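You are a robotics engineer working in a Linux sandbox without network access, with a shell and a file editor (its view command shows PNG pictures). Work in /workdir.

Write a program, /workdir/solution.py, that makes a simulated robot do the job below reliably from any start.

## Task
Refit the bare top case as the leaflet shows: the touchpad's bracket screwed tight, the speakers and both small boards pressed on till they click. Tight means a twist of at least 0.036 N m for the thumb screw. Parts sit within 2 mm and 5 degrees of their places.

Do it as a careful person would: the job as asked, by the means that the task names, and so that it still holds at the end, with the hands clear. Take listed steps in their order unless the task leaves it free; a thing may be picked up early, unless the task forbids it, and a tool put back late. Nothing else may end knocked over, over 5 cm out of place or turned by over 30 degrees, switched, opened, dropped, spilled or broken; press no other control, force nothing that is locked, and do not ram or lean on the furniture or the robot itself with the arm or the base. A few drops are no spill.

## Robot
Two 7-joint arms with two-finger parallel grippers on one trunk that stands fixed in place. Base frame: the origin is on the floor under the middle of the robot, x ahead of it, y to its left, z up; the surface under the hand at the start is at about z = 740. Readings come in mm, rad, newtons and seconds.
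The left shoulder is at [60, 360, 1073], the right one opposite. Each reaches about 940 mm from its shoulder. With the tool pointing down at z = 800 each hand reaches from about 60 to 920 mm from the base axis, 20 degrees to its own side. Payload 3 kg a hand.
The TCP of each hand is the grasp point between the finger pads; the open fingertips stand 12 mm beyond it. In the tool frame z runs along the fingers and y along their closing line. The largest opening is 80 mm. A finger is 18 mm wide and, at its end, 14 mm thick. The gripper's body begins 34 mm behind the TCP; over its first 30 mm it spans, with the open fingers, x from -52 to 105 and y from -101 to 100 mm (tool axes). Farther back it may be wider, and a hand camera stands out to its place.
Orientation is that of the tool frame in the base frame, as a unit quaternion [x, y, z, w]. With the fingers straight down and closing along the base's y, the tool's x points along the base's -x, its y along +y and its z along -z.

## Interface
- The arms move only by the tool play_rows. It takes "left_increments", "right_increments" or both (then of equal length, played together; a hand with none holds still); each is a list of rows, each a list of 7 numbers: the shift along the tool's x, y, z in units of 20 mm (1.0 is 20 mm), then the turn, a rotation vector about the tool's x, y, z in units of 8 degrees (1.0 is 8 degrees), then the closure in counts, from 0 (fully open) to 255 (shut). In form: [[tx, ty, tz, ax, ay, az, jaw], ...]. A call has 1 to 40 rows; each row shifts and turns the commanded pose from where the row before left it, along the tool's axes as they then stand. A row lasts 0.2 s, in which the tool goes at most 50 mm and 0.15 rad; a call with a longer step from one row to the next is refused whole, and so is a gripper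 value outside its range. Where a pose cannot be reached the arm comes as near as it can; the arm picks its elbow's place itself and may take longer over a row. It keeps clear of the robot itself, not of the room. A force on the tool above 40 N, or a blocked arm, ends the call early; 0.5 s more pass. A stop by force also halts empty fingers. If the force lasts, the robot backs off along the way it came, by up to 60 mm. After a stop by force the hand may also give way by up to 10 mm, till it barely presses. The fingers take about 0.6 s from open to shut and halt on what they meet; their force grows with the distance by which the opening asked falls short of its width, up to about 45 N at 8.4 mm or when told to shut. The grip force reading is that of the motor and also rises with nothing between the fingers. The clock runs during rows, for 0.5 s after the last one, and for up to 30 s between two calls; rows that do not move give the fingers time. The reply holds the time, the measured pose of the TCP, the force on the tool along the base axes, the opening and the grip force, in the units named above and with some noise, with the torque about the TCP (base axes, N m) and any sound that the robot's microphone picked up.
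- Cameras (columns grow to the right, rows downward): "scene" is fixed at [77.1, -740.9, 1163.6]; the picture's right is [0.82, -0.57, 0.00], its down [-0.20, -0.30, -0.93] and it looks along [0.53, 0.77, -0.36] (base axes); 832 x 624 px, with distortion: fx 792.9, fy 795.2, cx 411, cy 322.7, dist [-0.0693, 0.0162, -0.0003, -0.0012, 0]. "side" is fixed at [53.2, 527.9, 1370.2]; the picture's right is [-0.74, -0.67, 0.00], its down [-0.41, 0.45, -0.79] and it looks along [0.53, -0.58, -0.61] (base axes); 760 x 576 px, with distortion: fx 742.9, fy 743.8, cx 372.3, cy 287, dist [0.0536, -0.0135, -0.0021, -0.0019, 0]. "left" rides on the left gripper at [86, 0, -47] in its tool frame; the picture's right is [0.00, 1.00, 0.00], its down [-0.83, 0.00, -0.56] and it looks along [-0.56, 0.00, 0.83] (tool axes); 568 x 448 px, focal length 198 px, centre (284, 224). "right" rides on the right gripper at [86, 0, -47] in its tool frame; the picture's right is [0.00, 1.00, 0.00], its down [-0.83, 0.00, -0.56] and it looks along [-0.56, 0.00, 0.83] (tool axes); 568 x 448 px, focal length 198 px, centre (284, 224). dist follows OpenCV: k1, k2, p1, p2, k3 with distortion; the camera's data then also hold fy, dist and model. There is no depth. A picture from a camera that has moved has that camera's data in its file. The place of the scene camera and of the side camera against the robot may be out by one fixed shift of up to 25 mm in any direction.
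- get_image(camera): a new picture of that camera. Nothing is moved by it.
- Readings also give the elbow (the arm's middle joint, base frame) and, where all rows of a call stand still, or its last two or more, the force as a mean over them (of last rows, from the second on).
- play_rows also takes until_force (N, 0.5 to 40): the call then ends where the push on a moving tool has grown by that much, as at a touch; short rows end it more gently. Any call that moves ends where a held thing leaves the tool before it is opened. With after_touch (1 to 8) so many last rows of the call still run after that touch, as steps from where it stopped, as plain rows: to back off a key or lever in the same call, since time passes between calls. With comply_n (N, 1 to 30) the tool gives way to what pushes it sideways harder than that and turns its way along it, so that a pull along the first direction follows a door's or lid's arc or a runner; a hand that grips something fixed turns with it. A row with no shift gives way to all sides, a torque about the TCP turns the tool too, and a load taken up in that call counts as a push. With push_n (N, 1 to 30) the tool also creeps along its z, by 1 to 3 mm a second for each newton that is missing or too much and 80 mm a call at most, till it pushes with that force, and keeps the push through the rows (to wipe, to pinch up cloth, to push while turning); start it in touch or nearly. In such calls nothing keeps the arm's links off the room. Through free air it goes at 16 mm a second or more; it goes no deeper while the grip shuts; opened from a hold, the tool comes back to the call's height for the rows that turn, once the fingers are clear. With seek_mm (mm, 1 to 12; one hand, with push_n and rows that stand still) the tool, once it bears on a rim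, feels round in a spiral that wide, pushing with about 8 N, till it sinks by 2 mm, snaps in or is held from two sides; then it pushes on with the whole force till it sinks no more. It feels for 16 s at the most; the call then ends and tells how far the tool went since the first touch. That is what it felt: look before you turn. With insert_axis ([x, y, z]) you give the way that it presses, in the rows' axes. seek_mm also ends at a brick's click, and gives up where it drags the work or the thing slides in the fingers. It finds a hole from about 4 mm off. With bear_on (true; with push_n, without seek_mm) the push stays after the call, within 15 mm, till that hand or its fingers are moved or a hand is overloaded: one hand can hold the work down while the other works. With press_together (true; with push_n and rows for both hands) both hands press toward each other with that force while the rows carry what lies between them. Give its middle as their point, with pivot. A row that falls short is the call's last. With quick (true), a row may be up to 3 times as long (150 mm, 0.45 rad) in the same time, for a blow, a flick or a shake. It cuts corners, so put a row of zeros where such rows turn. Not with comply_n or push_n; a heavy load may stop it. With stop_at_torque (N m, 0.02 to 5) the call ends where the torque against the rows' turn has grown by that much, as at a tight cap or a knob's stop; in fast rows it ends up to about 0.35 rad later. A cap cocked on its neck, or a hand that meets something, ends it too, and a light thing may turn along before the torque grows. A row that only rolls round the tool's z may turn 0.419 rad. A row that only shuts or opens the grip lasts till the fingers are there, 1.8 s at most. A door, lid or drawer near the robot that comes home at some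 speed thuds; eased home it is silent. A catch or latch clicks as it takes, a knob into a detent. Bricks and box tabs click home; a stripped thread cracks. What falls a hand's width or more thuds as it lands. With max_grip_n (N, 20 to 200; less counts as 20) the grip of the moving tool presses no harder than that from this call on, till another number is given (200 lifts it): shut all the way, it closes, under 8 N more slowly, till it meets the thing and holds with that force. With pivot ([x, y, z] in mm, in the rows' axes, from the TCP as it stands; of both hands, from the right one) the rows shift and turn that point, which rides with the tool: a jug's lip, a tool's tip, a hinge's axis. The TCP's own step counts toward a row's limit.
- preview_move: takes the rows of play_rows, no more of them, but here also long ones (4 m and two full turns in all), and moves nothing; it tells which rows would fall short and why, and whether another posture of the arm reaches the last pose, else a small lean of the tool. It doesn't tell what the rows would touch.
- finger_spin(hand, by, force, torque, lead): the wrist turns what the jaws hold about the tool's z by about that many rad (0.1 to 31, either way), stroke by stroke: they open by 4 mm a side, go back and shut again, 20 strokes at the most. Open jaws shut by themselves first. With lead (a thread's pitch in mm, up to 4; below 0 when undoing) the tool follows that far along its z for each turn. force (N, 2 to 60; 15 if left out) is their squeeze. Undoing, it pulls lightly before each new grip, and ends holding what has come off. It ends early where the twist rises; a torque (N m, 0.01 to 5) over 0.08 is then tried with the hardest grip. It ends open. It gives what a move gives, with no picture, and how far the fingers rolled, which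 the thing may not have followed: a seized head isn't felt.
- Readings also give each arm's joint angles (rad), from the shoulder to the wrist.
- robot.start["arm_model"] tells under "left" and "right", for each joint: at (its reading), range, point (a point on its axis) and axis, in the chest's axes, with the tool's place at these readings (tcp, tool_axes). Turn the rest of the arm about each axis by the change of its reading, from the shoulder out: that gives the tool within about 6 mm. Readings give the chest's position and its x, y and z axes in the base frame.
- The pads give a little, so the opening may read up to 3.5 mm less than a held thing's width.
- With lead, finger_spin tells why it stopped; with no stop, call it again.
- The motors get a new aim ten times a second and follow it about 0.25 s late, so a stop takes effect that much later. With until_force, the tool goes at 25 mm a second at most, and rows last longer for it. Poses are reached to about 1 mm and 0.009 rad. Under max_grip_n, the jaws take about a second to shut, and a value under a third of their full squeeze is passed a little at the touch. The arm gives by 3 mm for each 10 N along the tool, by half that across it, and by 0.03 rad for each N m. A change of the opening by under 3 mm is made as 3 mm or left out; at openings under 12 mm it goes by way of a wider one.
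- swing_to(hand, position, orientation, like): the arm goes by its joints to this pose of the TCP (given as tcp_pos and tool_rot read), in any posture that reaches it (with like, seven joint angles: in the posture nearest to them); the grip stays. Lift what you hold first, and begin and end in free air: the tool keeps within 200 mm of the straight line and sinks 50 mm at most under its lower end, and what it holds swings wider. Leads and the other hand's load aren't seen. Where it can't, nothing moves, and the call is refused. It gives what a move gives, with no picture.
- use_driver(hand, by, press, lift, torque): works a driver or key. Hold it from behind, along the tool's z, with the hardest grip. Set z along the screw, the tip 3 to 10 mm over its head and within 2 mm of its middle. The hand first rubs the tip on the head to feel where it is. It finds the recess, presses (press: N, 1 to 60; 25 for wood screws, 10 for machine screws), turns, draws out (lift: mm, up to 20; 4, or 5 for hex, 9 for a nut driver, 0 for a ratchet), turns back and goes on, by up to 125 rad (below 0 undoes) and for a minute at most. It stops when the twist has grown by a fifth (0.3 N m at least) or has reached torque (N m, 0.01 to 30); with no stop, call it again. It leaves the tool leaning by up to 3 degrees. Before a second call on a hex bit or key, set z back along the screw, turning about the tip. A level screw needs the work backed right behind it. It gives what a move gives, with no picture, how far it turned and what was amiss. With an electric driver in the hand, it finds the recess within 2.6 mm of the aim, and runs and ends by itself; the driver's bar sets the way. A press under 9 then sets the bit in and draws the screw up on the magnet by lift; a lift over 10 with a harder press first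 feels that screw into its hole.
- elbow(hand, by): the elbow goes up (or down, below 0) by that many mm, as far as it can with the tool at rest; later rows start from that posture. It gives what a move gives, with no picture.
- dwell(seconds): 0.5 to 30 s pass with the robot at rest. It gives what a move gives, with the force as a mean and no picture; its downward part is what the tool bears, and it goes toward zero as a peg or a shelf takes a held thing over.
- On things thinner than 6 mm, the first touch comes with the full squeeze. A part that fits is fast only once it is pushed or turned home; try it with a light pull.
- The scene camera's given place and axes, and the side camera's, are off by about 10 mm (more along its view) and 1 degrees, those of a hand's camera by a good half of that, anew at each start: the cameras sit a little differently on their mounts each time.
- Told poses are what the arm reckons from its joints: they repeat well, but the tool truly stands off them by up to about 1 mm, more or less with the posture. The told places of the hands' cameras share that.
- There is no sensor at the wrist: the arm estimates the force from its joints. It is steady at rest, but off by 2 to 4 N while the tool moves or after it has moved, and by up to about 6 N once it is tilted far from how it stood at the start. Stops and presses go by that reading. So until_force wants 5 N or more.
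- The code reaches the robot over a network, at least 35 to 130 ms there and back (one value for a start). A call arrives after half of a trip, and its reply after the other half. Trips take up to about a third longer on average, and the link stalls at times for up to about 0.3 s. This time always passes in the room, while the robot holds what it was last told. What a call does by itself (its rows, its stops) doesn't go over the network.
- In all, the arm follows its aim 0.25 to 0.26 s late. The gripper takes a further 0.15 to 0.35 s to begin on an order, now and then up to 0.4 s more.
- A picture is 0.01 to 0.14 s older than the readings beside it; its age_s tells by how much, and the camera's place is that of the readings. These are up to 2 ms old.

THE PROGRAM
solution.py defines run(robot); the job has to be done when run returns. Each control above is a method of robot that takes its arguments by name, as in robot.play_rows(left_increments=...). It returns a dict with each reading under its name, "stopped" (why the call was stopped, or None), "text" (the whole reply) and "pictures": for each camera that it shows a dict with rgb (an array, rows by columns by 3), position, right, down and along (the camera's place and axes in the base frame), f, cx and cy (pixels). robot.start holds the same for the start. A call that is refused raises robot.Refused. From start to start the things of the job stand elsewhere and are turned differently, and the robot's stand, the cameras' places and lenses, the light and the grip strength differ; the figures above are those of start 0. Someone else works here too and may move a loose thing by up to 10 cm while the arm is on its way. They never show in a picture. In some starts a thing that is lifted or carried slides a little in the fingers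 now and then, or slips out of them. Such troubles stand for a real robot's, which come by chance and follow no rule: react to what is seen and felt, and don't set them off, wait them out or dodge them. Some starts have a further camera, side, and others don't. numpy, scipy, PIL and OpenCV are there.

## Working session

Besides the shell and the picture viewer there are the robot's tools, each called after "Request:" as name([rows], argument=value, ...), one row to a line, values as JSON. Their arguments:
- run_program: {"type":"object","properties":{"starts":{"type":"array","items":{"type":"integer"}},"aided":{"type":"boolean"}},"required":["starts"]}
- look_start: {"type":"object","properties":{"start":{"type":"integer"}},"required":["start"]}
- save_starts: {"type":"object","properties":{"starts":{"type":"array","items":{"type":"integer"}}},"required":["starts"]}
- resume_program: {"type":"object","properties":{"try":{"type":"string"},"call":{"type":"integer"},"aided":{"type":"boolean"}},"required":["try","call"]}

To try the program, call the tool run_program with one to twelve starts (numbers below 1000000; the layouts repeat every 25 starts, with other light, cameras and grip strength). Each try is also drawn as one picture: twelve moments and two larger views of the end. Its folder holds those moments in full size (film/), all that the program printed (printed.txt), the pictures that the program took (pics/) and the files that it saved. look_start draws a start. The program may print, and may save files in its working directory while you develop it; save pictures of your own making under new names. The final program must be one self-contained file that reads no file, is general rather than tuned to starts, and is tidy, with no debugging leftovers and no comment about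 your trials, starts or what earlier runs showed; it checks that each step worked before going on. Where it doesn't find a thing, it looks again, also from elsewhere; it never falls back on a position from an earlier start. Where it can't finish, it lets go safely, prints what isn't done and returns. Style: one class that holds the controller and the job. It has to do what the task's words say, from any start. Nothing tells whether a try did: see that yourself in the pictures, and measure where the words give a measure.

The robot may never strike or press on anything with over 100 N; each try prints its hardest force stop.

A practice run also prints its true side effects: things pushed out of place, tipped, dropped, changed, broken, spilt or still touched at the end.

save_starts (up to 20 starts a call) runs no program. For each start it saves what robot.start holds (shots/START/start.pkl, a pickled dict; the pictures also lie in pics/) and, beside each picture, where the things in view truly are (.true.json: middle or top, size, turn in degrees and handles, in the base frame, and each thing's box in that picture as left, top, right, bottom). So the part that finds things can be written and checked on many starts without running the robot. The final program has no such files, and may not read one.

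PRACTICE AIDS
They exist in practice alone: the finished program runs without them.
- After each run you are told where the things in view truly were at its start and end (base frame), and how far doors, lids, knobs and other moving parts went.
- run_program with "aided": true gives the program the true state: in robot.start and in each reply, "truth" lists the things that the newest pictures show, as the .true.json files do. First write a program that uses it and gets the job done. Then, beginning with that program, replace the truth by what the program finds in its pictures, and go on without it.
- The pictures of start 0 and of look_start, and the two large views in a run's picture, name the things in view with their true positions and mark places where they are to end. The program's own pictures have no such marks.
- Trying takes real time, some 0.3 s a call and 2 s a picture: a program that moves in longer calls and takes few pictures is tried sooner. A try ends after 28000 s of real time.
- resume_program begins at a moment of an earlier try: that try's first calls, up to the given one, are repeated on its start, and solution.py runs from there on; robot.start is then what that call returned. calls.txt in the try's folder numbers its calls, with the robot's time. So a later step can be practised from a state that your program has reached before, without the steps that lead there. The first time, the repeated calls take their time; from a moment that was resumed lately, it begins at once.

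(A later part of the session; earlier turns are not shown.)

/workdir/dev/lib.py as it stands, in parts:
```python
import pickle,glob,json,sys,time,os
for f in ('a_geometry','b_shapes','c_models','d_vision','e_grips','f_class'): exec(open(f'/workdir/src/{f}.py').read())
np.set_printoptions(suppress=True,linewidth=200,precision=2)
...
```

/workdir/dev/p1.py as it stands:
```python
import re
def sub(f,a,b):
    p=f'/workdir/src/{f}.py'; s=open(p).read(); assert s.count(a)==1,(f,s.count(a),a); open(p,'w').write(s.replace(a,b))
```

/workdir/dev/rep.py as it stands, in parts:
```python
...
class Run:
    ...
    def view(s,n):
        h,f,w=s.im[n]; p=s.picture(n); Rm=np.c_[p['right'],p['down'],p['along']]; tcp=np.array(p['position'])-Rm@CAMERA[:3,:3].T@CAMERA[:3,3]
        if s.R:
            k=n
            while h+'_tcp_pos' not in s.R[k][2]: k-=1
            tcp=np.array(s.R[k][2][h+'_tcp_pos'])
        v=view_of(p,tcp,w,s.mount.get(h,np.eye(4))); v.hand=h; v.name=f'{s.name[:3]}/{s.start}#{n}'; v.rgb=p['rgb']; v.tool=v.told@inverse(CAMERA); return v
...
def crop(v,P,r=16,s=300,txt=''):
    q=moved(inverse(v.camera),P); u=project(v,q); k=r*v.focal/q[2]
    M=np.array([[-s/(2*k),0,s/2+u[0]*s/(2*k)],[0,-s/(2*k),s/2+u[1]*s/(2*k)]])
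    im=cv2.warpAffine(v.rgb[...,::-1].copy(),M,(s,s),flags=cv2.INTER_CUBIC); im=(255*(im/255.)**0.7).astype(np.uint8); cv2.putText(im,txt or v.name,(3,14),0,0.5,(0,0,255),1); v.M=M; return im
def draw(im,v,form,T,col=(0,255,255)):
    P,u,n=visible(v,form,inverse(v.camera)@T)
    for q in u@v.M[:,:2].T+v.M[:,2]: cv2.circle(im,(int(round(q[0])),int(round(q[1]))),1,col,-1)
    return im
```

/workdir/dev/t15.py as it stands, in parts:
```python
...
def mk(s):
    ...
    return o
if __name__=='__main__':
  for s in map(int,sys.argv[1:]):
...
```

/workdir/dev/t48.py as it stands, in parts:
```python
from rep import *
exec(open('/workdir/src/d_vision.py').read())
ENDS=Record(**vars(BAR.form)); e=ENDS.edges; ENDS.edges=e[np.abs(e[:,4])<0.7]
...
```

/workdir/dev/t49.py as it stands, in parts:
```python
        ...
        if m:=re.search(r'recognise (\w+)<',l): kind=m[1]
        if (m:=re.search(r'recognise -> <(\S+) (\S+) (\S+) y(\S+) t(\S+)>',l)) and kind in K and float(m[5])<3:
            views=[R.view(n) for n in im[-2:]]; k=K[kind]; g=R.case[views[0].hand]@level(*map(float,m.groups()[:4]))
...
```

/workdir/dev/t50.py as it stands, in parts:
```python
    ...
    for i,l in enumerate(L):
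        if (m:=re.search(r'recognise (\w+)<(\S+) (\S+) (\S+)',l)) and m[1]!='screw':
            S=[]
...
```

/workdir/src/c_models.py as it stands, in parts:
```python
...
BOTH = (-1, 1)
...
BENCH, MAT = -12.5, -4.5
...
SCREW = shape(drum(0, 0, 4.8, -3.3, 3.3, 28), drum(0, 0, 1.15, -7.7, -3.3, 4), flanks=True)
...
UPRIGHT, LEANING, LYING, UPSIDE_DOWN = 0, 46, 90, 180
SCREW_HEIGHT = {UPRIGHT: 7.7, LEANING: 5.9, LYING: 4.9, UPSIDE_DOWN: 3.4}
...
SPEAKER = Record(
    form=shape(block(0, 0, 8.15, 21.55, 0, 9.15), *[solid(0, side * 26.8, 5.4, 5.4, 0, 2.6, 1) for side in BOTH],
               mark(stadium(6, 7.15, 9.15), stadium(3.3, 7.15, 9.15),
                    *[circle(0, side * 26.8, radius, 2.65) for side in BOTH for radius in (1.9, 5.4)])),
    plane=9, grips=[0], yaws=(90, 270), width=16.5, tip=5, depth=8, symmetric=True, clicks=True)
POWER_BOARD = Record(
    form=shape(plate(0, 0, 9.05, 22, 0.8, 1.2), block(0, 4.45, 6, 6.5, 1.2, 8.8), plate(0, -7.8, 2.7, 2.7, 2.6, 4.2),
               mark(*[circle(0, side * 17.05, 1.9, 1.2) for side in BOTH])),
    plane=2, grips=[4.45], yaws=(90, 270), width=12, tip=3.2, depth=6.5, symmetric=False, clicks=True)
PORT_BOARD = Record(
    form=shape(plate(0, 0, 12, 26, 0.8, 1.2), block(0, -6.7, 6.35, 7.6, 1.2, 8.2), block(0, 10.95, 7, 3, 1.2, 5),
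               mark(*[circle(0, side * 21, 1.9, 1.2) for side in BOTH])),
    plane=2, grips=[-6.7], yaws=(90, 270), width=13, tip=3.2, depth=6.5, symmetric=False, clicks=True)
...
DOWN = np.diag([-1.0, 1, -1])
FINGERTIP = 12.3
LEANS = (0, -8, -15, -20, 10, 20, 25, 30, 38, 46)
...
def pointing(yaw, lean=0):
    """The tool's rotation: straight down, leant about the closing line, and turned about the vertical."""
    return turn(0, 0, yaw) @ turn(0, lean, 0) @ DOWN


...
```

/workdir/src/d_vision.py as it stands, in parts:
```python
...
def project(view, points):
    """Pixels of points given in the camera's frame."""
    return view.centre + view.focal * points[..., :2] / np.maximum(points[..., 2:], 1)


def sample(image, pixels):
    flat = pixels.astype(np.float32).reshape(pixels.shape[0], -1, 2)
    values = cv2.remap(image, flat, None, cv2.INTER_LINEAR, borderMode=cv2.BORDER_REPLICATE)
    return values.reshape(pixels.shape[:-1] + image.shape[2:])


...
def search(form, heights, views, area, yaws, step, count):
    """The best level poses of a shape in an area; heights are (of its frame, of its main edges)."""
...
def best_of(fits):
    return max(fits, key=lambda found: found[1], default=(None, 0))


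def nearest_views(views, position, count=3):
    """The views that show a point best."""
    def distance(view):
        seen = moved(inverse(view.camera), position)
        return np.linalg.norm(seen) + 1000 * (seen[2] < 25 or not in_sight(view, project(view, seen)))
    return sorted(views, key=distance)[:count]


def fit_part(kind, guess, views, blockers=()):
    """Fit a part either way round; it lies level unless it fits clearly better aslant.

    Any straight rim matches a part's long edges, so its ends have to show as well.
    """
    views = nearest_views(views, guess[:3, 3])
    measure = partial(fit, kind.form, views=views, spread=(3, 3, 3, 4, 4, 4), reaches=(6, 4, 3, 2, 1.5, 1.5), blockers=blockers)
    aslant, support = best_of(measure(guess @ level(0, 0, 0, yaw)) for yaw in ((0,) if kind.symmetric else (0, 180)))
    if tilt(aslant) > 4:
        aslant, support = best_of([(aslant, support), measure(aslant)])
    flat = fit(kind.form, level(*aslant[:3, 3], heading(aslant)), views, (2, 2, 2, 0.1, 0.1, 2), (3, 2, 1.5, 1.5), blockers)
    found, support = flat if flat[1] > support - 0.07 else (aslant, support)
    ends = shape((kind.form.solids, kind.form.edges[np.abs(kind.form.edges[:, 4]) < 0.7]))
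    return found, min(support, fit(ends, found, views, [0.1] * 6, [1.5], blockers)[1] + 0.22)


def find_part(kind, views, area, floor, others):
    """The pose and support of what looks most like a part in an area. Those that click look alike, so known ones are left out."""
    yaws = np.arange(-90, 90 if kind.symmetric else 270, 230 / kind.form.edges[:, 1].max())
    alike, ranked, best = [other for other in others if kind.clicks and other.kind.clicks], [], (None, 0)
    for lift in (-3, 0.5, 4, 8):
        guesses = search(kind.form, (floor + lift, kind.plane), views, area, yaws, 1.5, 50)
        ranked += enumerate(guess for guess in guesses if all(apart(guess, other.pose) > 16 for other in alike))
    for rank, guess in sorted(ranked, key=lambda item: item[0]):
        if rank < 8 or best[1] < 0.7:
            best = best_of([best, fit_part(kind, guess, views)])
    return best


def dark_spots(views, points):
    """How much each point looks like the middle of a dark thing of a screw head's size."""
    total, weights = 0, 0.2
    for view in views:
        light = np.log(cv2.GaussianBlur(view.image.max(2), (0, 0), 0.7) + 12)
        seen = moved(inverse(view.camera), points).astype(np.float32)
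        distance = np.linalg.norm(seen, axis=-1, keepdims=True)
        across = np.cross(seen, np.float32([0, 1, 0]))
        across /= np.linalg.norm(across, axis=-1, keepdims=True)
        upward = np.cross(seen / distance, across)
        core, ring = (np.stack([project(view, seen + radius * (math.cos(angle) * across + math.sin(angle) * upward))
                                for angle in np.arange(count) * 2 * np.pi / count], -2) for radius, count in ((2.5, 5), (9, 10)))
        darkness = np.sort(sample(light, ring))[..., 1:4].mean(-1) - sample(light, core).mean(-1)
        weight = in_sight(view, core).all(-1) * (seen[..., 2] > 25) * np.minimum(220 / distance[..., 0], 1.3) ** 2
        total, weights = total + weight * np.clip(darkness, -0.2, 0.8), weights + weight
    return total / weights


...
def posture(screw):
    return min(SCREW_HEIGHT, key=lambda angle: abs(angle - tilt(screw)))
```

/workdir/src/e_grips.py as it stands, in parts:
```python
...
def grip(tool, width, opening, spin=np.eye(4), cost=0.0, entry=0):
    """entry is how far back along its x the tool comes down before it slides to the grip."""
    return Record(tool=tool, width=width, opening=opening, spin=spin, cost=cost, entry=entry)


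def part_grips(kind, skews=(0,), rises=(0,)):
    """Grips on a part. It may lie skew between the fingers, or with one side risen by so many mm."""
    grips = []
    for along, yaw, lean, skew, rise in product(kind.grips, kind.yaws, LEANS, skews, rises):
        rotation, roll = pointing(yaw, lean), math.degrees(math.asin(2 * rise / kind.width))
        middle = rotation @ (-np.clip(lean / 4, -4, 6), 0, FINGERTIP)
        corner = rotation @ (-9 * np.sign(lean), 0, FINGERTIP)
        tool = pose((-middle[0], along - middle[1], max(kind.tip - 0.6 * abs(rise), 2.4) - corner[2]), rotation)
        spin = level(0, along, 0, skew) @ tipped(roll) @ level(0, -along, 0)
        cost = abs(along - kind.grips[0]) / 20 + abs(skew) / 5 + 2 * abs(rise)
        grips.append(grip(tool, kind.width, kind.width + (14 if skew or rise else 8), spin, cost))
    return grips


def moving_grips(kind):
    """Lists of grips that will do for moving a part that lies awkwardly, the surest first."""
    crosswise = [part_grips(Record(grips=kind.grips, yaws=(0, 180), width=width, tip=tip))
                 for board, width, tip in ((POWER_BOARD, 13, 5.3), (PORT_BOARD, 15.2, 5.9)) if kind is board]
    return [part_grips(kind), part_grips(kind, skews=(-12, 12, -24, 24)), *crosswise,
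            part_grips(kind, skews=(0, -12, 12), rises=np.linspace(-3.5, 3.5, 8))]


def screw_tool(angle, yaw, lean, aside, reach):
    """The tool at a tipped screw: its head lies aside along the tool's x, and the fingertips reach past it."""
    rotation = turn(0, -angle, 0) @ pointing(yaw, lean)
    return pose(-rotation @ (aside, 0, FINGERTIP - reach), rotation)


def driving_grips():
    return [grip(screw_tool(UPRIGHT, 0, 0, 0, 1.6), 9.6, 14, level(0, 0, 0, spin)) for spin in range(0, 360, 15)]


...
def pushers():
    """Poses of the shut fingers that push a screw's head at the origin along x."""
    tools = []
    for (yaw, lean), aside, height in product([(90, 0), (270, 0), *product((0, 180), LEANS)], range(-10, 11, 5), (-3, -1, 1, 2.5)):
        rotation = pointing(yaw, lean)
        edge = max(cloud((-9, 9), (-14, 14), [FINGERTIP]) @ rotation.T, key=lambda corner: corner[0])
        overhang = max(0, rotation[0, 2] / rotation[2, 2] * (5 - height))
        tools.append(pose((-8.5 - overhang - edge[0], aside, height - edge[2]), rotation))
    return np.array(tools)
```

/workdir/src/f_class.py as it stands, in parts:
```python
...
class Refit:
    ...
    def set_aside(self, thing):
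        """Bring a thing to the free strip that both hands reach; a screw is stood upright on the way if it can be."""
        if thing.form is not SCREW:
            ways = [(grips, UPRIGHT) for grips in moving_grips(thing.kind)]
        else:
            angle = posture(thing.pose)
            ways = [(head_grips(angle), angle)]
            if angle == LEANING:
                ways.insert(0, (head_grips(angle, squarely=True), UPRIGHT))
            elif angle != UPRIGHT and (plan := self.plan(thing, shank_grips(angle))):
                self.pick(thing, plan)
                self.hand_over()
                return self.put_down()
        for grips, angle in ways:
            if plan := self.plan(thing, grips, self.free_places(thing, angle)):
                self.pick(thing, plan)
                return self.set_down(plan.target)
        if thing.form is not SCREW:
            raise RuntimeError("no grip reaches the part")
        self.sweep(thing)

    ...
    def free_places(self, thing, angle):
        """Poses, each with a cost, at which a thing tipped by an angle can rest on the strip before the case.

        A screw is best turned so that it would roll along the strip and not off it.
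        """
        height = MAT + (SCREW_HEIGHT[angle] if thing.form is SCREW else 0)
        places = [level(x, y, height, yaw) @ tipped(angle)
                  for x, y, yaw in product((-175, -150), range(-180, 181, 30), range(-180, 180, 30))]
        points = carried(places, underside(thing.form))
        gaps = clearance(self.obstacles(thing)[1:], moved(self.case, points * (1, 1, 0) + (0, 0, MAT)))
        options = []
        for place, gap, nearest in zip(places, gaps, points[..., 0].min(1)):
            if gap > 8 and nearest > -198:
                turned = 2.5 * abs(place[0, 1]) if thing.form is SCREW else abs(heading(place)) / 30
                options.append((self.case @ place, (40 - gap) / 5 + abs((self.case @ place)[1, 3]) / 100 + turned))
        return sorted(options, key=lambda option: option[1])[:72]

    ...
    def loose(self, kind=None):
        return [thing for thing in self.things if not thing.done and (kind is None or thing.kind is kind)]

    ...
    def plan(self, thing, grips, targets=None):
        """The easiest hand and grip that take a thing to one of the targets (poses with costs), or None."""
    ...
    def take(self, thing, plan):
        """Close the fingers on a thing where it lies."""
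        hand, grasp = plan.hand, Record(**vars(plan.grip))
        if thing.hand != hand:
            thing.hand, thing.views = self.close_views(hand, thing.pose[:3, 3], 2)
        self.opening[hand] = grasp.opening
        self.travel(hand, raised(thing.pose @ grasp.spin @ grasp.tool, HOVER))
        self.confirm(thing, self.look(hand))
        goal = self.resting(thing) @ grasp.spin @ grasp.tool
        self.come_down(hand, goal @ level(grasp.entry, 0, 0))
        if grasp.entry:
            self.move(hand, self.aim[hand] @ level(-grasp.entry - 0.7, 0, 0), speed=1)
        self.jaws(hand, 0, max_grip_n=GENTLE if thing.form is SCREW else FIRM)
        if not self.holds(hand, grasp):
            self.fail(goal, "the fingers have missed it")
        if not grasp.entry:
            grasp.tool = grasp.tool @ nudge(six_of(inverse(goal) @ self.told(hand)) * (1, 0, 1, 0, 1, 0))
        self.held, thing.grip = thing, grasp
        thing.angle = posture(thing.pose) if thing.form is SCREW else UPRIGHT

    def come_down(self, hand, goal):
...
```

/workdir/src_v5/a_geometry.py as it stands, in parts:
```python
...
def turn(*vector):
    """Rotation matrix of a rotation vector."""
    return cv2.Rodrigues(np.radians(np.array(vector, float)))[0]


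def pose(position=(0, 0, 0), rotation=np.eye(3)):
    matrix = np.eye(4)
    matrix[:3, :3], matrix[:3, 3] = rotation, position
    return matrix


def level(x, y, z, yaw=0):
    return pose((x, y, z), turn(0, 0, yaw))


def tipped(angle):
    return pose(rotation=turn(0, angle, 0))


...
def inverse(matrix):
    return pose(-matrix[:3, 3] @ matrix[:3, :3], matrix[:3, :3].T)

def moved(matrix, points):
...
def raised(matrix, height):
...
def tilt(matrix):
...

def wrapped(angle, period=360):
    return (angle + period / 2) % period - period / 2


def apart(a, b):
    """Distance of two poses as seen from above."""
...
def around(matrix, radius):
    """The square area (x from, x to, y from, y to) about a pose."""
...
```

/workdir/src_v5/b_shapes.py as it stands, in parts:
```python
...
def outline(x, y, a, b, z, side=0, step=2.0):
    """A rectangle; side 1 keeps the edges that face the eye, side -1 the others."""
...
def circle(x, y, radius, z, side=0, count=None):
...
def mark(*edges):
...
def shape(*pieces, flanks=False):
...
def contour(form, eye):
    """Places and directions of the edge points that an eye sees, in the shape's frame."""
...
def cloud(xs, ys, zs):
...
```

```bash
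cd /workdir/dev && ls -la ../runs/025_start13 | head -20; ls ../runs/025_start13/pics | tail -3; cat > t52.py <<'EOF'
from rep import *
ims=[]
for run,c,r in (('025_start12',(590,-272,756),100),('025_start13',(543,-133,761),45),('025_start16',(660,23,756),45),('025_start22',(640,131,761),45)):
    R=Run(run); i=[k for k,l in enumerate(R.lines) if 'not where it was seen' in l][0]
    ns=[int(m[1]) for l in R.lines[:i] if (m:=re.search(r'#(\d+) image',l))][-2:]
    print(run,moved(inverse(R.case['left']),c).round()); print('\n'.join(l[:140] for l in R.lines[i-3:i]))
    for n in ns: ims.append(crop(R.view(n),np.array(c,float),r,320))
cv2.imwrite('o.png',np.vstack([np.hstack(ims[:4]),np.hstack(ims[4:])]))
EOF
python t52.py
```

```text
total 1668
drwxr-xr-x   4 agent agent    4096 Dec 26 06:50 .
drwxr-xr-x 120 agent agent    4096 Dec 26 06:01 ..
-rw-r--r--   1 agent agent     787 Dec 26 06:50 cal.pkl
-rw-r--r--   1 agent agent   24874 Jan  1  1970 calls.txt
drwxr-xr-x   2 agent agent    4096 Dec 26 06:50 film
-rw-r--r--   1 agent agent 1361668 Jan  1  1970 film.png
-rw-r--r--   1 agent agent  158299 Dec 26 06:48 log.txt
drwxr-xr-x   2 agent agent   36864 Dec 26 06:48 pics
-rw-r--r--   1 agent agent     971 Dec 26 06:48 printed.txt
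-rw-r--r--   1 agent agent   87829 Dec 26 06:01 solution.py
991_right.png
993_right.json
993_right.png
025_start12 [ -84. -241.    3.]
 552.1    recognise bar<39.1 -368.6 -3.6 y-89.8 t26.3>
 552.1     fit_part bar <39.1 -368.6 -3.6 y-89.8 t26.3> [. .] [10] -> [<38.4 -371.0 -1.1 y-89.7 t0.1> 0.17] 
 552.1     find_part bar [. .] [4] 752.36 [10] -> [<-87.2 -240.5 -0.9 y0.9 t5.8> 0.53] (4s)
025_start13 [ -81. -104.    8.]
 404.6    recognise speaker<-78.7 -67.2 -0.0 y-0.1 t0.1>
 404.6     fit_part speaker <-78.7 -67.2 -0.0 y-0.1 t0.1> [. .] [10] -> [<-78.7 -66.5 -0.2 y-0.5 t0.1> 0.18] 
 404.6     find_part speaker [. .] [4] 752.58 [10] -> [<-87.6 60.5 -0.2 y16.6 t0.1> 0.36] (4s)
025_start16 [-117.  -47.    3.]
 379.8    recognise speaker<-56.2 -24.6 11.1 y-89.0 t24.7>
 379.8     fit_part speaker <-56.2 -24.6 11.1 y-89.0 t24.7> [. .] [10] -> [<-56.4 -26.0 10.0 y-90.7 t0.1> 0.12] 
 379.8     find_part speaker [. .] [4] 752.28 [10] -> [<72.9 76.9 -0.2 y20.9 t10.7> 0.49] (4s)
025_start22 [-86. 113.   8.]
 342.9     recognise speaker<-82.6 142.7 0.2 y-0.3 t0.1>
 342.9      fit_part speaker <-82.6 142.7 0.2 y-0.3 t0.1> [. .] [10] -> [<-83.1 142.7 0.5 y1.8 t0.1> 0.18] 
 342.9      find_part speaker [. .] [4] 751.66 [10] -> [<46.6 232.4 -2.8 y2.4 t15.5> 0.42] (4s)
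```

View /workdir/dev/o.png

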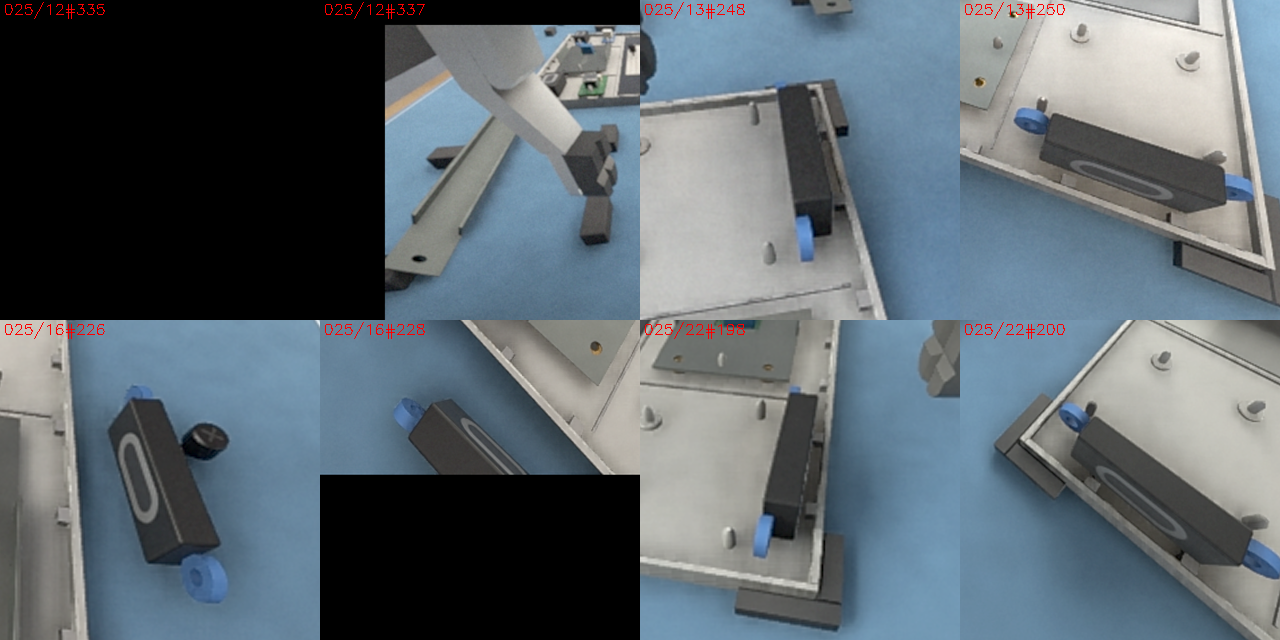

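```bash
cd /workdir && cp -r src src_v6 && cd dev && python - <<'EOF'
from p1 import sub
sub('b_shapes','''def mark(*edges):
    return [], np.vstack(edges)
''','''def mark(*edges):
    return [], np.vstack(edges)


def beneath(*edges):
    """Edges that show only when a thing has been tipped over."""
    edges = np.vstack(edges)
    edges[:, 6:] = 0, 0, -1
    return [], edges
''')
sub('c_models','''                    *[circle(0, side * 26.8, radius, 2.65) for side in BOTH for radius in (1.9, 5.4)])),
''','''                    *[circle(0, side * 26.8, radius, 2.65) for side in BOTH for radius in (1.9, 5.4)]),
               beneath(outline(0, 0, 8.15, 21.55, 0), *[circle(0, side * 26.8, radius, 0) for side in BOTH for radius in (1.9, 5.4)])),
''')
sub('c_models','''               mark(*[circle(0, side * 17.05, 1.9, 1.2) for side in BOTH])),
''','''               mark(*[circle(0, side * 17.05, 1.9, 1.2) for side in BOTH]),
               beneath(outline(0, 0, 9.05, 22, 0.5), *[circle(0, side * 17.05, 1.9, 0.5) for side in BOTH])),
''')
sub('c_models','''               mark(*[circle(0, side * 21, 1.9, 1.2) for side in BOTH])),
''','''               mark(*[circle(0, side * 21, 1.9, 1.2) for side in BOTH]),
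               beneath(outline(0, 0, 12, 26, 0.5), *[circle(0, side * 21, 1.9, 0.5) for side in BOTH])),
''')
sub('d_vision','''def search(form, heights, views, area, yaws, step, count):
    """The best level poses of a shape in an area; heights are (of its frame, of its main edges)."""
    base, plane = heights
    points, directions = contour(form, np.array([0, 0, 1e4]))
''','''def search(form, heights, views, area, yaws, step, count, roll=0):
    """The best poses of a shape, tipped by roll, in an area; heights are (of its frame, of its main edges above that)."""
    base, plane = heights
    points, directions = (moved(tipped(roll), each) for each in contour(form, moved(tipped(-roll), (0, 0, 1e4))))
''')
sub('d_vision','''    return [level(*points[i, j], base, best_yaw[i, j]) for i, j in''','''    return [level(*points[i, j], base, best_yaw[i, j]) @ tipped(roll) for i, j in''')
EOF
cat > t53.py <<'EOF'
from rep import *
EX={'025_start13':(543,-133,761),'025_start16':(660,23,756),'025_start22':(640,131,761)}
def roll_of(T): return math.degrees(math.atan2(-T[2,0],T[2,2]))
for run in sys.argv[1:]:
    c=EX[run]; R=Run(run); case=R.case['left']; i=[k for k,l in enumerate(R.lines) if 'not where it was seen' in l][0]
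    ns=[int(m[1]) for l in R.lines[:i] if (m:=re.search(r'#(\d+) image',l))]
    close=ns[-2:] if run!='025_start16' else ns[-4:-2]; sv=[n for n in R.im if n>ns[-1]][:22]
    for ids,area in ((close,around(pose(c),130)),(sv,np.repeat(case[:2,3],2)+(-250,220,-432,432))):
        views=[R.view(n) for n in ids]; print(run,len(views))
        for roll,plane in ((45,0),(45,3),(90,7),(135,-2),(180,-1)):
            t0=time.time(); low=-moved(tipped(roll),SPEAKER.form.edges[:,:3])[:,2].min(); fits=[]
            for lift in (-4,0.5,4):
                G=search(SPEAKER.form,(case[2,3]+lift+low,plane),views,area,np.arange(-180,180,7),1.5,15,roll)
                fits+=[(*fit_part(SPEAKER,g,views),k,lift) for k,g in enumerate(G)]
            fits.sort(key=lambda f:-f[1]); near=[f for f in fits if apart(f[0],pose(c))<12][:2]; far=[f for f in fits if apart(f[0],pose(c))>=12 and tilt(f[0])>30][:1]
            print('  ',roll,plane,*['%s%.2f r%.0f z%.0f k%d l%d;'%(w,f[1],roll_of(f[0]),f[0][2,3]-case[2,3],f[2],f[3]) for w,F in(('TRUE ',near),('false ',far)) for f in F],'%.0fs'%(time.time()-t0),flush=True)
EOF
(OMP_NUM_THREADS=1 python t53.py 025_start13 025_start22 > a.out &  OMP_NUM_THREADS=1 python t53.py 025_start16 > b.out; wait; cat a.out b.out)
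```

```text
025_start13 2
   45 0 false 0.59 r39 z3 k0 l0; 1s
   45 3 TRUE 0.25 r0 z10 k13 l4; TRUE 0.24 r0 z5 k14 l-4; false 0.64 r39 z-3 k0 l-4; 1s
   90 7 TRUE 0.78 r90 z8 k5 l4; TRUE 0.78 r90 z8 k4 l0; false 0.77 r77 z3 k6 l-4; 1s
   135 -2 false 0.65 r140 z5 k0 l-4; 1s
   180 -1 TRUE 0.45 r-179 z5 k11 l-4; TRUE 0.34 r168 z8 k7 l0; false 0.58 r-178 z15 k14 l4; 1s
025_start13 22
   45 0 false 0.48 r50 z7 k2 l0; 4s
   45 3 TRUE 0.19 r-0 z9 k14 l4; false 0.49 r50 z7 k3 l4; 4s
   90 7 TRUE 0.81 r88 z6 k0 l0; TRUE 0.63 r89 z7 k1 l0; false 0.69 r101 z8 k12 l0; 5s
   135 -2 false 0.49 r140 z15 k7 l4; 5s
   180 -1 TRUE 0.36 r-178 z3 k3 l-4; false 0.62 r177 z9 k0 l4; 5s
025_start22 2
   45 0 false 0.93 r46 z3 k2 l-4; 1s
   45 3 TRUE 0.38 r63 z8 k10 l0; TRUE 0.35 r59 z8 k10 l4; false 0.93 r46 z3 k6 l-4; 1s
   90 7 TRUE 0.74 r90 z7 k4 l0; TRUE 0.73 r90 z7 k4 l4; false 0.68 r88 z2 k14 l-4; 1s
   135 -2 false 0.82 r134 z8 k1 l-4; 1s
   180 -1 TRUE 0.44 r173 z6 k5 l-4; TRUE 0.34 r-176 z2 k14 l-4; false 0.61 r-178 z12 k6 l4; 2s
025_start22 22
   45 0 false 0.45 r48 z2 k3 l-4; 4s
   45 3 false 0.53 r67 z4 k13 l4; 4s
   90 7 TRUE 0.71 r89 z7 k2 l0; TRUE 0.49 r91 z13 k13 l4; false 0.69 r103 z1 k13 l0; 5s
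   135 -2 false 0.52 r142 z15 k13 l0; 5s
   180 -1 TRUE 0.41 r-179 z3 k5 l-4; TRUE 0.40 r178 z5 k6 l-4; false 0.59 r-179 z12 k0 l4; 5s
025_start16 2
   45 0 false 0.88 r52 z2 k5 l-4; 1s
   45 3 TRUE 0.33 r0 z5 k13 l0; TRUE 0.32 r0 z2 k13 l-4; false 0.69 r49 z8 k3 l4; 1s
   90 7 TRUE 0.88 r91 z4 k1 l-4; TRUE 0.87 r92 z5 k1 l0; false 0.70 r88 z4 k2 l-4; 1s
   135 -2 false 0.73 r158 z11 k3 l-4; 1s
   180 -1 TRUE 0.50 r173 z9 k13 l0; TRUE 0.40 r174 z12 k13 l4; false 0.74 r155 z11 k2 l0; 1s
025_start16 22
   45 0 false 0.48 r70 z9 k1 l4; 4s
   45 3 false 0.53 r36 z4 k2 l0; 4s
   90 7 TRUE 0.56 r92 z4 k1 l-4; TRUE 0.41 r87 z3 k0 l-4; false 0.67 r111 z-0 k13 l-4; 5s
   135 -2 false 0.69 r140 z6 k11 l-4; 4s
   180 -1 TRUE 0.29 r177 z12 k12 l4; TRUE 0.18 r177 z7 k3 l-4; false 0.55 r179 z11 k0 l4; 5s
```

```bash
cd /workdir/dev && cat > t54.py <<'EOF'
from rep import *
EX={'025_start13':(543,-133,761),'025_start16':(660,23,756),'025_start22':(640,131,761)}
def roll_of(T): return math.degrees(math.atan2(-T[2,0],T[2,2]))
rows=[]
for run in EX:
    c=EX[run]; R=Run(run); case=R.case['left']; i=[k for k,l in enumerate(R.lines) if 'not where it was seen' in l][0]
    ns=[int(m[1]) for l in R.lines[:i] if (m:=re.search(r'#(\d+) image',l))]
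    close=ns[-2:] if run!='025_start16' else ns[-4:-2]; sv=[n for n in R.im if n>ns[-1]][:22]; ims=[]
    for ids,area in ((close,around(pose(c),130)),(sv,np.repeat(case[:2,3],2)+(-250,220,-432,432))):
        views=[R.view(n) for n in ids]; fits=[]
        for lift in (-4,0.5,4):
            fits+=[fit_part(SPEAKER,g,views) for g in search(SPEAKER.form,(case[2,3]+lift+8.15,7),views,area,np.arange(-180,180,7),1.5,15,90)]
        fits.sort(key=lambda f:-f[1]); seen=[]
        for f,s in fits:
            if tilt(f)>30 and all(apart(f,x)>12 for x in seen) and len(seen)<3:
                seen.append(f); v=nearest_views(views,f[:3,3])[0]; ims.append(draw(crop(v,f[:3,3],42,215,'%.2f %s'%(s,(inverse(case)@f)[:3,3].round().astype(int))),v,SPEAKER.form,f))
    rows.append(np.hstack(ims))
cv2.imwrite('o.png',np.vstack(rows))
EOF
python t54.py
```

```text
(no output)
```

View /workdir/dev/o.png

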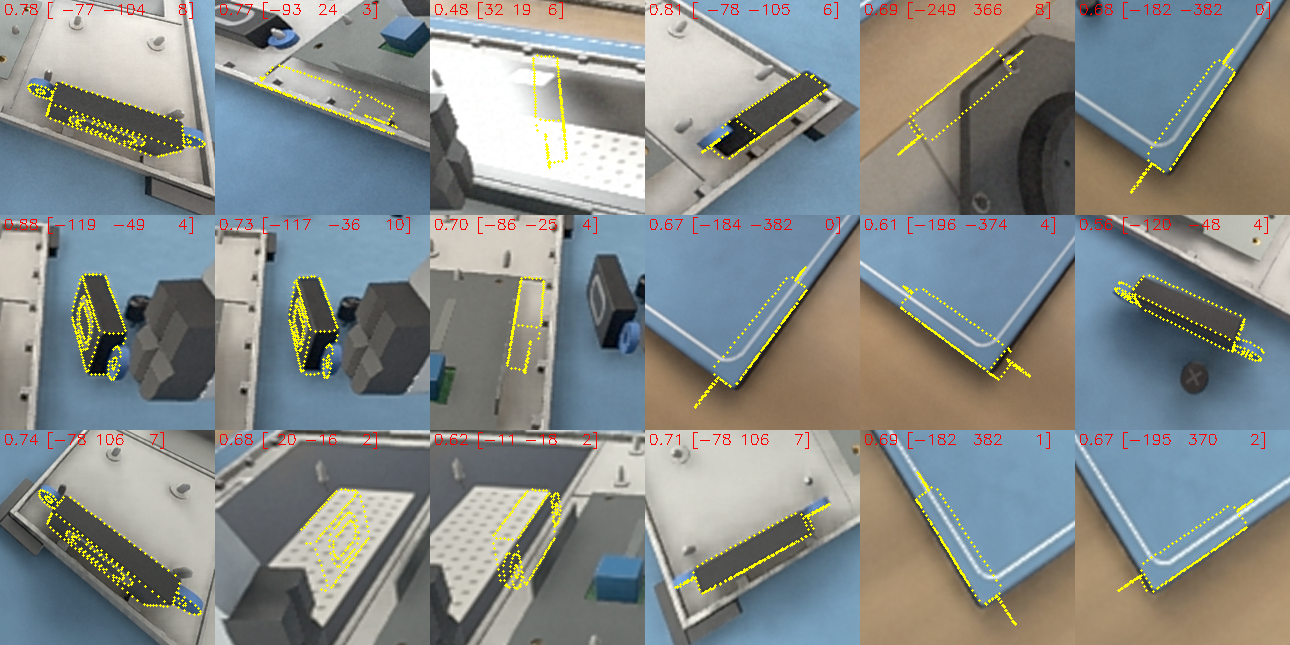

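```bash
cd /workdir/dev && cat > t55.py <<'EOF'
from rep import *
def shade(views, place):
    shares=[]
    for view in nearest_views(views, place[:3,3], 2):
        pixels=project(view,moved(inverse(view.camera)@place,cloud([0],np.linspace(-16,16,7),[4.6])))
        shares.append(np.median(sample(view.image,pixels).max(-1))/np.percentile(view.image[::8,::8].max(2),70))
    return max(shares)
if __name__=='__main__':
  o=[]
  for run in sorted(os.listdir('../runs')):
    if run[:3] not in('023','024','021'): continue
    R=Run(run); im=[]; kind=None; v=[]
    for l in R.lines:
        if m:=re.search(r'#(\d+) image',l): im.append(int(m[1]))
        if m:=re.search(r'recognise (\w+)<',l): kind=m[1]
        if (m:=re.search(r'recognise -> <(\S+) (\S+) (\S+) y(\S+) t(\S+)>',l)) and kind=='speaker':
            views=[R.view(n) for n in im[-2:]]; v.append(shade(views,R.case[views[0].hand]@level(*map(float,m.groups()[:4]))))
    o+=v
  print('true upright',np.percentile(o,[0,50,90,98,100]))
  EX={'025_start13':(543,-133,761),'025_start16':(660,23,756),'025_start22':(640,131,761)}
  for run in EX:
    c=EX[run]; R=Run(run); case=R.case['left']; i=[k for k,l in enumerate(R.lines) if 'not where it was seen' in l][0]
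    ns=[int(m[1]) for l in R.lines[:i] if (m:=re.search(r'#(\d+) image',l))]
    close=ns[-2:] if run!='025_start16' else ns[-4:-2]; sv=[n for n in R.im if n>ns[-1]][:22]
    for ids,area in ((close,around(pose(c),130)),(sv,np.repeat(case[:2,3],2)+(-250,220,-432,432))):
        views=[R.view(n) for n in ids]; fits=[]
        for roll,base,plane in ((90,8.15,7),(180,9.15,-1)):
          for lift in (-4,0.5,4):
            fits+=[fit_part(SPEAKER,g,views) for g in search(SPEAKER.form,(case[2,3]+lift+base,plane),views,area,np.arange(-180,180,7),1.5,15,roll)]
        fits.sort(key=lambda f:-f[1]); seen=[]; o=[]
        for f,s in fits:
            if tilt(f)>30 and all(apart(f,x)>12 for x in seen) and s>0.45:
                seen.append(f); d=shade(views,f)
                if d<0.8 or len(seen)<3: o.append('%s%.2f/%.2f(%d %d t%d)'%('*'*(apart(f,pose(c))<12),s,d,*(inverse(case)@f)[:2,3],tilt(f)))
        print(run,len(views),*o)
EOF
python t55.py
```

```text
true upright [0.32 0.42 0.56 0.83 0.89]
025_start13 2 *0.78/0.25(-77 -103 t89) 0.77/0.91(-93 24 t76)
025_start13 22 *0.81/0.25(-77 -104 t88) 0.69/0.92(-249 365 t100) 0.62/0.45(-68 103 t174)
025_start16 2 *0.88/0.62(-118 -48 t90) 0.74/0.62(-55 -46 t154) *0.73/0.62(-116 -35 t95) 0.66/0.62(-44 -52 t155) 0.58/0.62(-67 -28 t91) 0.55/0.74(-6 -73 t162) 0.46/0.65(-56 -18 t92)
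025_start16 22 0.67/1.13(-184 -382 t110) 0.61/1.34(-196 -374 t87) *0.56/0.28(-119 -48 t92) 0.55/0.59(-69 104 t171)
025_start22 2 *0.74/0.25(-78 106 t90) 0.68/1.19(20 -15 t88) 0.62/0.63(-11 -17 t89) 0.56/0.43(-134 199 t178) 0.55/0.54(-68 6 t93) 0.53/0.56(-56 -2 t108)
025_start22 22 *0.71/0.29(-78 106 t89) 0.69/1.13(-182 381 t102) 0.59/0.65(-134 200 t178)
```

```bash
cd /workdir/dev && python - <<'EOF'
from p1 import sub
import re
# only the speaker needs edges from below
sub('c_models','''side * 17.05, 1.9, 1.2) for side in BOTH]),
               beneath(outline(0, 0, 9.05, 22, 0.5), *[circle(0, side * 17.05, 1.9, 0.5) for side in BOTH])),
''','''side * 17.05, 1.9, 1.2) for side in BOTH])),
''')
sub('c_models','''side * 21, 1.9, 1.2) for side in BOTH]),
               beneath(outline(0, 0, 12, 26, 0.5), *[circle(0, side * 21, 1.9, 0.5) for side in BOTH])),
''','''side * 21, 1.9, 1.2) for side in BOTH])),
''')
sub('a_geometry','''def wrapped(''','''def roll(matrix):
    """How far a pose is tipped about its own y."""
    return math.degrees(math.atan2(-matrix[2, 0], matrix[2, 2]))


def wrapped(''')
sub('d_vision','''def search(form, heights, views, area, yaws, step, count, roll=0):
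    """The best poses of a shape, tipped by roll, in an area; heights are (of its frame, of its main edges above that)."""
    base, plane = heights
    points, directions = (moved(tipped(roll), each) for each in contour(form, moved(tipped(-roll), (0, 0, 1e4))))
''','''def search(form, heights, views, area, yaws, step, count, angle=UPRIGHT):
    """The best poses of a shape, tipped by an angle, in an area; heights are (of its frame, of its main edges over that)."""
    base, plane = heights
    points, directions = (moved(tipped(angle), each) for each in contour(form, moved(tipped(-angle), (0, 0, 1e4))))
''')
sub('d_vision','@ tipped(roll) for i, j in','@ tipped(angle) for i, j in')
sub('d_vision','''    ends = shape(''','''    if kind is SPEAKER and tilt(found) > 20 and not looks_dark(views[0], moved(found, cloud([0], range(-15, 16, 5), [3]))):
        support -= 0.25
    ends = shape(''')
sub('d_vision','''def fit_part(''','''def looks_dark(view, points):
    """Whether most of some points are much darker than the picture is on the whole."""
    colours = sample(view.image, project(view, moved(inverse(view.camera), points)))
    return np.median(colours.max(-1)) < 0.48 * np.percentile(view.image.max(2), 70)


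def fit_part(''')
s=open('/workdir/src/d_vision.py').read()
a=s.index('def find_part'); b=s.index('def dark_spots')
s=s[:a]+'''def find_part(kind, views, area, floor, others):
    """The pose and support of what looks most like a part in an area.

    The parts that click look alike, so known ones are left out. A speaker may have fallen on its side.
    """
    alike, best = [other for other in others if kind.clicks and other.kind.clicks], (None, 0)
    for angle, height, plane in [(UPRIGHT, 0, kind.plane)] + [(LYING, 8, 7)] * (kind is SPEAKER):
        ranked, yaws = [], np.arange(0, 180 if kind.symmetric and not angle else 360, 230 / kind.form.edges[:, 1].max()) - 90
        for lift in (-3, 0.5, 4, 8) if best[1] < 0.7 else ():
            guesses = search(kind.form, (floor + height + lift, plane), views, area, yaws, 1.5, 50, angle)
            ranked += enumerate(guess for guess in guesses if all(apart(guess, other.pose) > 16 for other in alike))
        for rank, guess in sorted(ranked, key=lambda item: item[0]):
            if rank < 8 or best[1] < 0.7:
                best = best_of([best, fit_part(kind, guess, views)])
    return best


'''+s[b:]
open('/workdir/src/d_vision.py','w').write(s)

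s=open('/workdir/src/e_grips.py').read()
a=s.index('def moving_grips'); b=s.index('def driving_grips')
s=s[:a]+'''def tipped_tool(angle, yaw, lean, aside, reach):
    """The tool at a tipped thing, whose origin lies aside along the tool's x; the fingertips reach past it."""
    rotation = turn(0, -angle, 0) @ pointing(yaw, lean)
    return pose(-rotation @ (aside, 0, FINGERTIP - reach), rotation)


def ear_grips(angle):
    """Grips from ear to ear of a tipped speaker; a change of the tool's lean rolls it."""
    return [grip(raised(tipped_tool(angle, yaw, lean, aside, reach), 1.3), 64.4, 72, cost=abs(aside) / 3 + 5 - reach)
            for yaw, lean, aside, reach in product((0, 180), LEANS, (0, -3, 3, -6, 6), (3, 4.5))]


def side_grips(angle):
    """Grips across a speaker that lies on its side."""
    frame = tipped(-angle) @ level(math.copysign(4.6, angle), 0, -8.15)
    grips = part_grips(Record(grips=[0], yaws=(90, 270), width=9.2, tip=11), (0, -12, 12), (0, -1.3, 1.3, -2.5, 2.5))
    return [grip(frame @ each.tool, each.width, each.opening, frame @ each.spin @ inverse(frame), each.cost) for each in grips]


def moving_ways(kind, angle):
    """Ways to move a part that is tipped by an angle, the best first: grips, and the angle to set it down at."""
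    crosswise = [part_grips(Record(grips=kind.grips, yaws=(0, 180), width=width, tip=tip))
                 for board, width, tip in ((POWER_BOARD, 13, 5.3), (PORT_BOARD, 15.2, 5.9)) if kind is board]
    aslant = part_grips(kind, (0, -12, 12), np.linspace(-3.5, 3.5, 8))
    ways = [(grips, UPRIGHT) for grips in (part_grips(kind), part_grips(kind, (-12, 12, -24, 24)), *crosswise, aslant)]
    if kind is SPEAKER and abs(angle) > 25:
        on_side = math.copysign(LYING, angle)
        ways += [(ear_grips(angle), math.copysign(35, angle)), (side_grips(on_side), on_side)]
    return ways


'''+s[b:]
s=s.replace('screw_tool(','tipped_tool(')
open('/workdir/src/e_grips.py','w').write(s)
sub('e_grips','rotation, roll = pointing(yaw, lean), math.degrees(math.asin(2 * rise / kind.width))','rotation = pointing(yaw, lean)')
sub('e_grips','@ tipped(roll) @ level','@ tipped(math.degrees(math.asin(2 * rise / kind.width))) @ level')
sub('f_class','''            ways = [(grips, UPRIGHT) for grips in moving_grips(thing.kind)]
''','''            ways = moving_ways(thing.kind, roll(thing.pose))
''')
sub('f_class','''        height = MAT + (SCREW_HEIGHT[angle] if thing.form is SCREW else 0)
''','''        height = MAT + (SCREW_HEIGHT[angle] if thing.form is SCREW else thing.kind.width / 2 * abs(tipped(angle)[2, 0]))
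''')
sub('f_class','''posture(thing.pose) if thing.form is SCREW else UPRIGHT
''','''posture(thing.pose) if thing.form is SCREW or tilt(thing.pose) > 70 else UPRIGHT
''')
sub('f_class','''a screw is stood upright on the way if it can be.''','''on the way it is set upright if it can be.''')
EOF
cat > t56.py <<'EOF'
from t15 import *
r=mk(9)
def tryit(r,part):
    for i,(g,a) in enumerate(moving_ways(part.kind,roll(part.pose))):
        if p:=r.plan(part,g,r.free_places(part,a)):
            L=[tilt((T@p.grip.tool)[:3,:3]@DOWN) for T in (part.pose@p.grip.spin,p.target)]
            return f'{i}{p.hand[0]}{p.cost:.0f} L{L[0]:.0f}>{L[1]:.0f} a{a:.0f}'
    return '--'
part=r.loose(SPEAKER)[0]
for x,y,z,yaw,a in ((-77,-104,8,0,-90),(-78,106,8,180,90),(-119,-48,3.7,7,90),(-150,0,3.7,0,90),(-150,0,3.7,180,90),(-150,0,3.7,90,90),(-60,100,8.2,40,90),(-150,0,1.3,0,45),(-150,0,1.3,0,-45),(-78,106,7,0,60),(-78,106,6,0,45),(-78,106,6,0,-45)):
    t0=time.time(); part.pose=r.case@level(x,y,z,yaw)@tipped(a); print(x,y,yaw,a,tryit(r,part),round(time.time()-t0))
EOF
python t56.py; cat > t57.py <<'EOF'
from rep import *
EX={'025_start13':(543,-133,761),'025_start16':(660,23,756),'025_start22':(640,131,761)}
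for run in EX:
    c=EX[run]; R=Run(run); case=R.case['left']; i=[k for k,l in enumerate(R.lines) if 'not where it was seen' in l][0]
    ns=[int(m[1]) for l in R.lines[:i] if (m:=re.search(r'#(\d+) image',l))]
    close=ns[-2:] if run!='025_start16' else ns[-4:-2]; sv=[n for n in R.im if n>ns[-1]][:22]
    oth=[Record(kind=k,pose=case@level(*p)) for k,p in ((SPEAKER,(-135,200,0) if run[-2:]=='22' else (-69,105,0)),(POWER_BOARD,(-10,-215,0)),(PORT_BOARD,(-10,-305,0)))]
    for ids,area in ((close,around(pose(c),130)),(sv,np.repeat(case[:2,3],2)+(-250,220,-432,432))):
        t0=time.time(); f,s=find_part(SPEAKER,[R.view(n) for n in ids],area,case[2,3],oth); print(run,len(ids),'%.2f d%.0f r%.0f'%(s,apart(f,pose(c)),roll(f)),round(time.time()-t0))
EOF
python t57.py
```

```text
-77 -104 0 -90 3r16 L0>55 a-35 1
-78 106 180 90 3l16 L0>55 a35 1
-119 -48 7 90 4l1 L0>0 a90 2
-150 0 0 90 3r13 L0>55 a35 2
-150 0 180 90 3l13 L0>55 a35 2
-150 0 90 90 3l13 L0>55 a35 2
-60 100 40 90 4l2 L0>0 a90 1
-150 0 0 45 3l6 L10>0 a35 2
-150 0 0 -45 3l6 L8>2 a-35 2
-78 106 0 60 3l12 L0>25 a35 1
-78 106 0 45 4r8 L12>0 a90 1
-78 106 0 -45 4l8 L12>0 a-90 1
025_start13 2 0.78 d4 r90 7
025_start13 22 0.81 d4 r88 19
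025_start16 2 0.87 d2 r91 7
025_start16 22 0.57 d3 r92 29
025_start22 2 0.74 d10 r90 8
025_start22 22 0.64 d10 r90 28
```

```bash
cd /workdir/dev && python - <<'EOF'
from p1 import sub
sub('e_grips','product((0, 180), LEANS, (0, -3, 3, -6, 6), (3, 4.5))','product((0, 180), (-8, -15, 38, 46), (0, -3, 3, -6, 6), (3, 4.5))')
EOF
python t56.py | tr '\n' ';'; echo; grep -n -E "(fit|find)_part bar|DROP" ../runs/025_start12/log.txt | tail -32 | sed -e 's/  */ /g' | cut -c1-130 | head -22; grep -A3 DROP ../runs/025_start12/log.txt | tail -4 | cut -c1-150
```

```text
-77 -104 0 -90 4l1 L0>0 a-90 1;-78 106 180 90 4l4 L0>0 a90 1;-119 -48 7 90 3l15 L8>47 a35 2;-150 0 0 90 3r14 L8>47 a35 2;-150 0 180 90 3l14 L8>47 a35 2;-150 0 90 90 3l14 L8>47 a35 2;-60 100 40 90 4l2 L0>0 a90 0;-150 0 0 45 3r6 L8>2 a35 1;-150 0 0 -45 3l6 L8>2 a-35 1;-78 106 0 60 4r5 L14>0 a90 1;-78 106 0 45 4r8 L12>0 a90 1;-78 106 0 -45 4l8 L12>0 a-90 1;
911: 695.8 find_part bar [22] [ 425.39 895.39 -461.14 402.86] 752.49 [10] -> [<-85.0 -243.1 -0.2 y2.2 t13.2> 0.51] (12s)
920: 714.9 fit_part bar <-85.0 -243.1 -0.2 y2.2 t13.2> [. .] [10] -> [<-84.7 -243.4 0.6 y2.2 t15.8> 0.42] 
921: 714.9 find_part bar [. .] [4] 752.49 [10] -> [<9.8 -135.1 2.2 y-90.2 t0.1> 0.54] (4s)
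985: 783.5 find_part bar [22] [ 425.67 895.67 -461.18 402.82] 752.08 [10] -> [<9.8 -136.0 2.5 y89.9 t0.1> 0.53] (12s)
994: 802.5 fit_part bar <9.8 -136.0 2.5 y89.9 t0.1> [. .] [10] -> [<10.3 -135.8 3.4 y90.1 t0.1> 0.44] 
995: 802.5 find_part bar [. .] [4] 752.08 [10] -> [<-80.6 -29.5 2.7 y-1.3 t25.7> 0.69] (4s)
1002: 813.5 fit_part bar <-80.6 -29.5 2.7 y-1.3 t25.7> [. .] [10] -> [<-81.8 -31.8 -0.9 y-2.0 t22.1> 0.38] 
1003: 813.5 find_part bar [. .] [4] 752.08 [10] -> [<22.0 -142.3 -2.9 y89.3 t0.1> 0.54] (4s)
1078: 896.8 find_part bar [22] [ 425. 895. -461.18 402.82] 752.51 [10] -> [<22.7 -136.6 -4.2 y90.1 t0.1> 0.52] (11s)
1087: 914.8 fit_part bar <22.7 -136.6 -4.2 y90.1 t0.1> [. .] [10] -> [<23.4 -136.3 -4.0 y90.0 t0.1> 0.42] 
1088: 914.8 find_part bar [. .] [4] 752.51 [10] -> [<-16.4 -65.1 -2.3 y0.0 t6.8> 0.51] (4s)
1152: 983.7 find_part bar [22] [ 425.33 895.33 -461.18 402.82] 752.41 [10] -> [<-85.0 -243.4 0.6 y2.3 t11.0> 0.51] (12s)
1161:1002.3 fit_part bar <-85.0 -243.4 0.6 y2.3 t11.0> [. .] [10] -> [<-84.1 -243.0 1.0 y2.3 t20.1> 0.42] 
1162:1002.3 find_part bar [. .] [4] 752.41 [10] -> [<5.4 -135.3 2.4 y89.8 t0.1> 0.52] (3s)
1227:1076.6 find_part bar [22] [ 425.32 895.32 -461.23 402.77] 752.37 [10] -> [<-85.5 -61.2 6.9 y-0.1 t0.1> 0.48] (12s)
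1290:1154.0 find_part bar [22] [ 425.28 895.28 -461.3 402.7 ] 752.50 [10] -> [<-86.2 -57.8 4.0 y-0.1 t0.1> 0.52] (11s)
1299:1171.9 fit_part bar <-86.2 -57.8 4.0 y-0.1 t0.1> [. .] [10] -> [<-85.5 -59.0 1.4 y-0.0 t0.1> 0.44] 
1300:1171.9 find_part bar [. .] [4] 752.50 [10] -> [<4.9 -128.3 7.5 y86.6 t12.1> 0.61] (4s)
1307:1182.1 fit_part bar <4.9 -128.3 7.5 y86.6 t12.1> [. .] [10] -> [<5.1 -128.8 9.8 y86.6 t0.1> 0.22] 
1308:1182.1 find_part bar [. .] [4] 752.50 [10] -> [<15.6 -134.7 -0.9 y89.9 t15.2> 0.54] (4s)
1374:1256.6 find_part bar [22] [ 425.49 895.49 -461.19 402.81] 752.20 [10] -> [<-84.8 -243.5 0.9 y2.4 t11.0> 0.51] (11s)
1383:1274.8 fit_part bar <-84.8 -243.5 0.9 y2.4 t11.0> [. .] [10] -> [<-84.2 -242.2 1.5 y2.3 t0.1> 0.42] 
 533.0     DROP
 533.0     #329 r 9 <-65.2 -203.1 42.8 y91.6 t2.0> w 0.0 F [-1.3, -0.5, -1.0] J 0.1,0.5,0.1,2.2,-0.2,0.4,-1.3  
 535.4    line_up !! RuntimeError('it has slipped out of the fingers')
 535.4   lower_onto !! RuntimeError('it has slipped out of the fingers')
```

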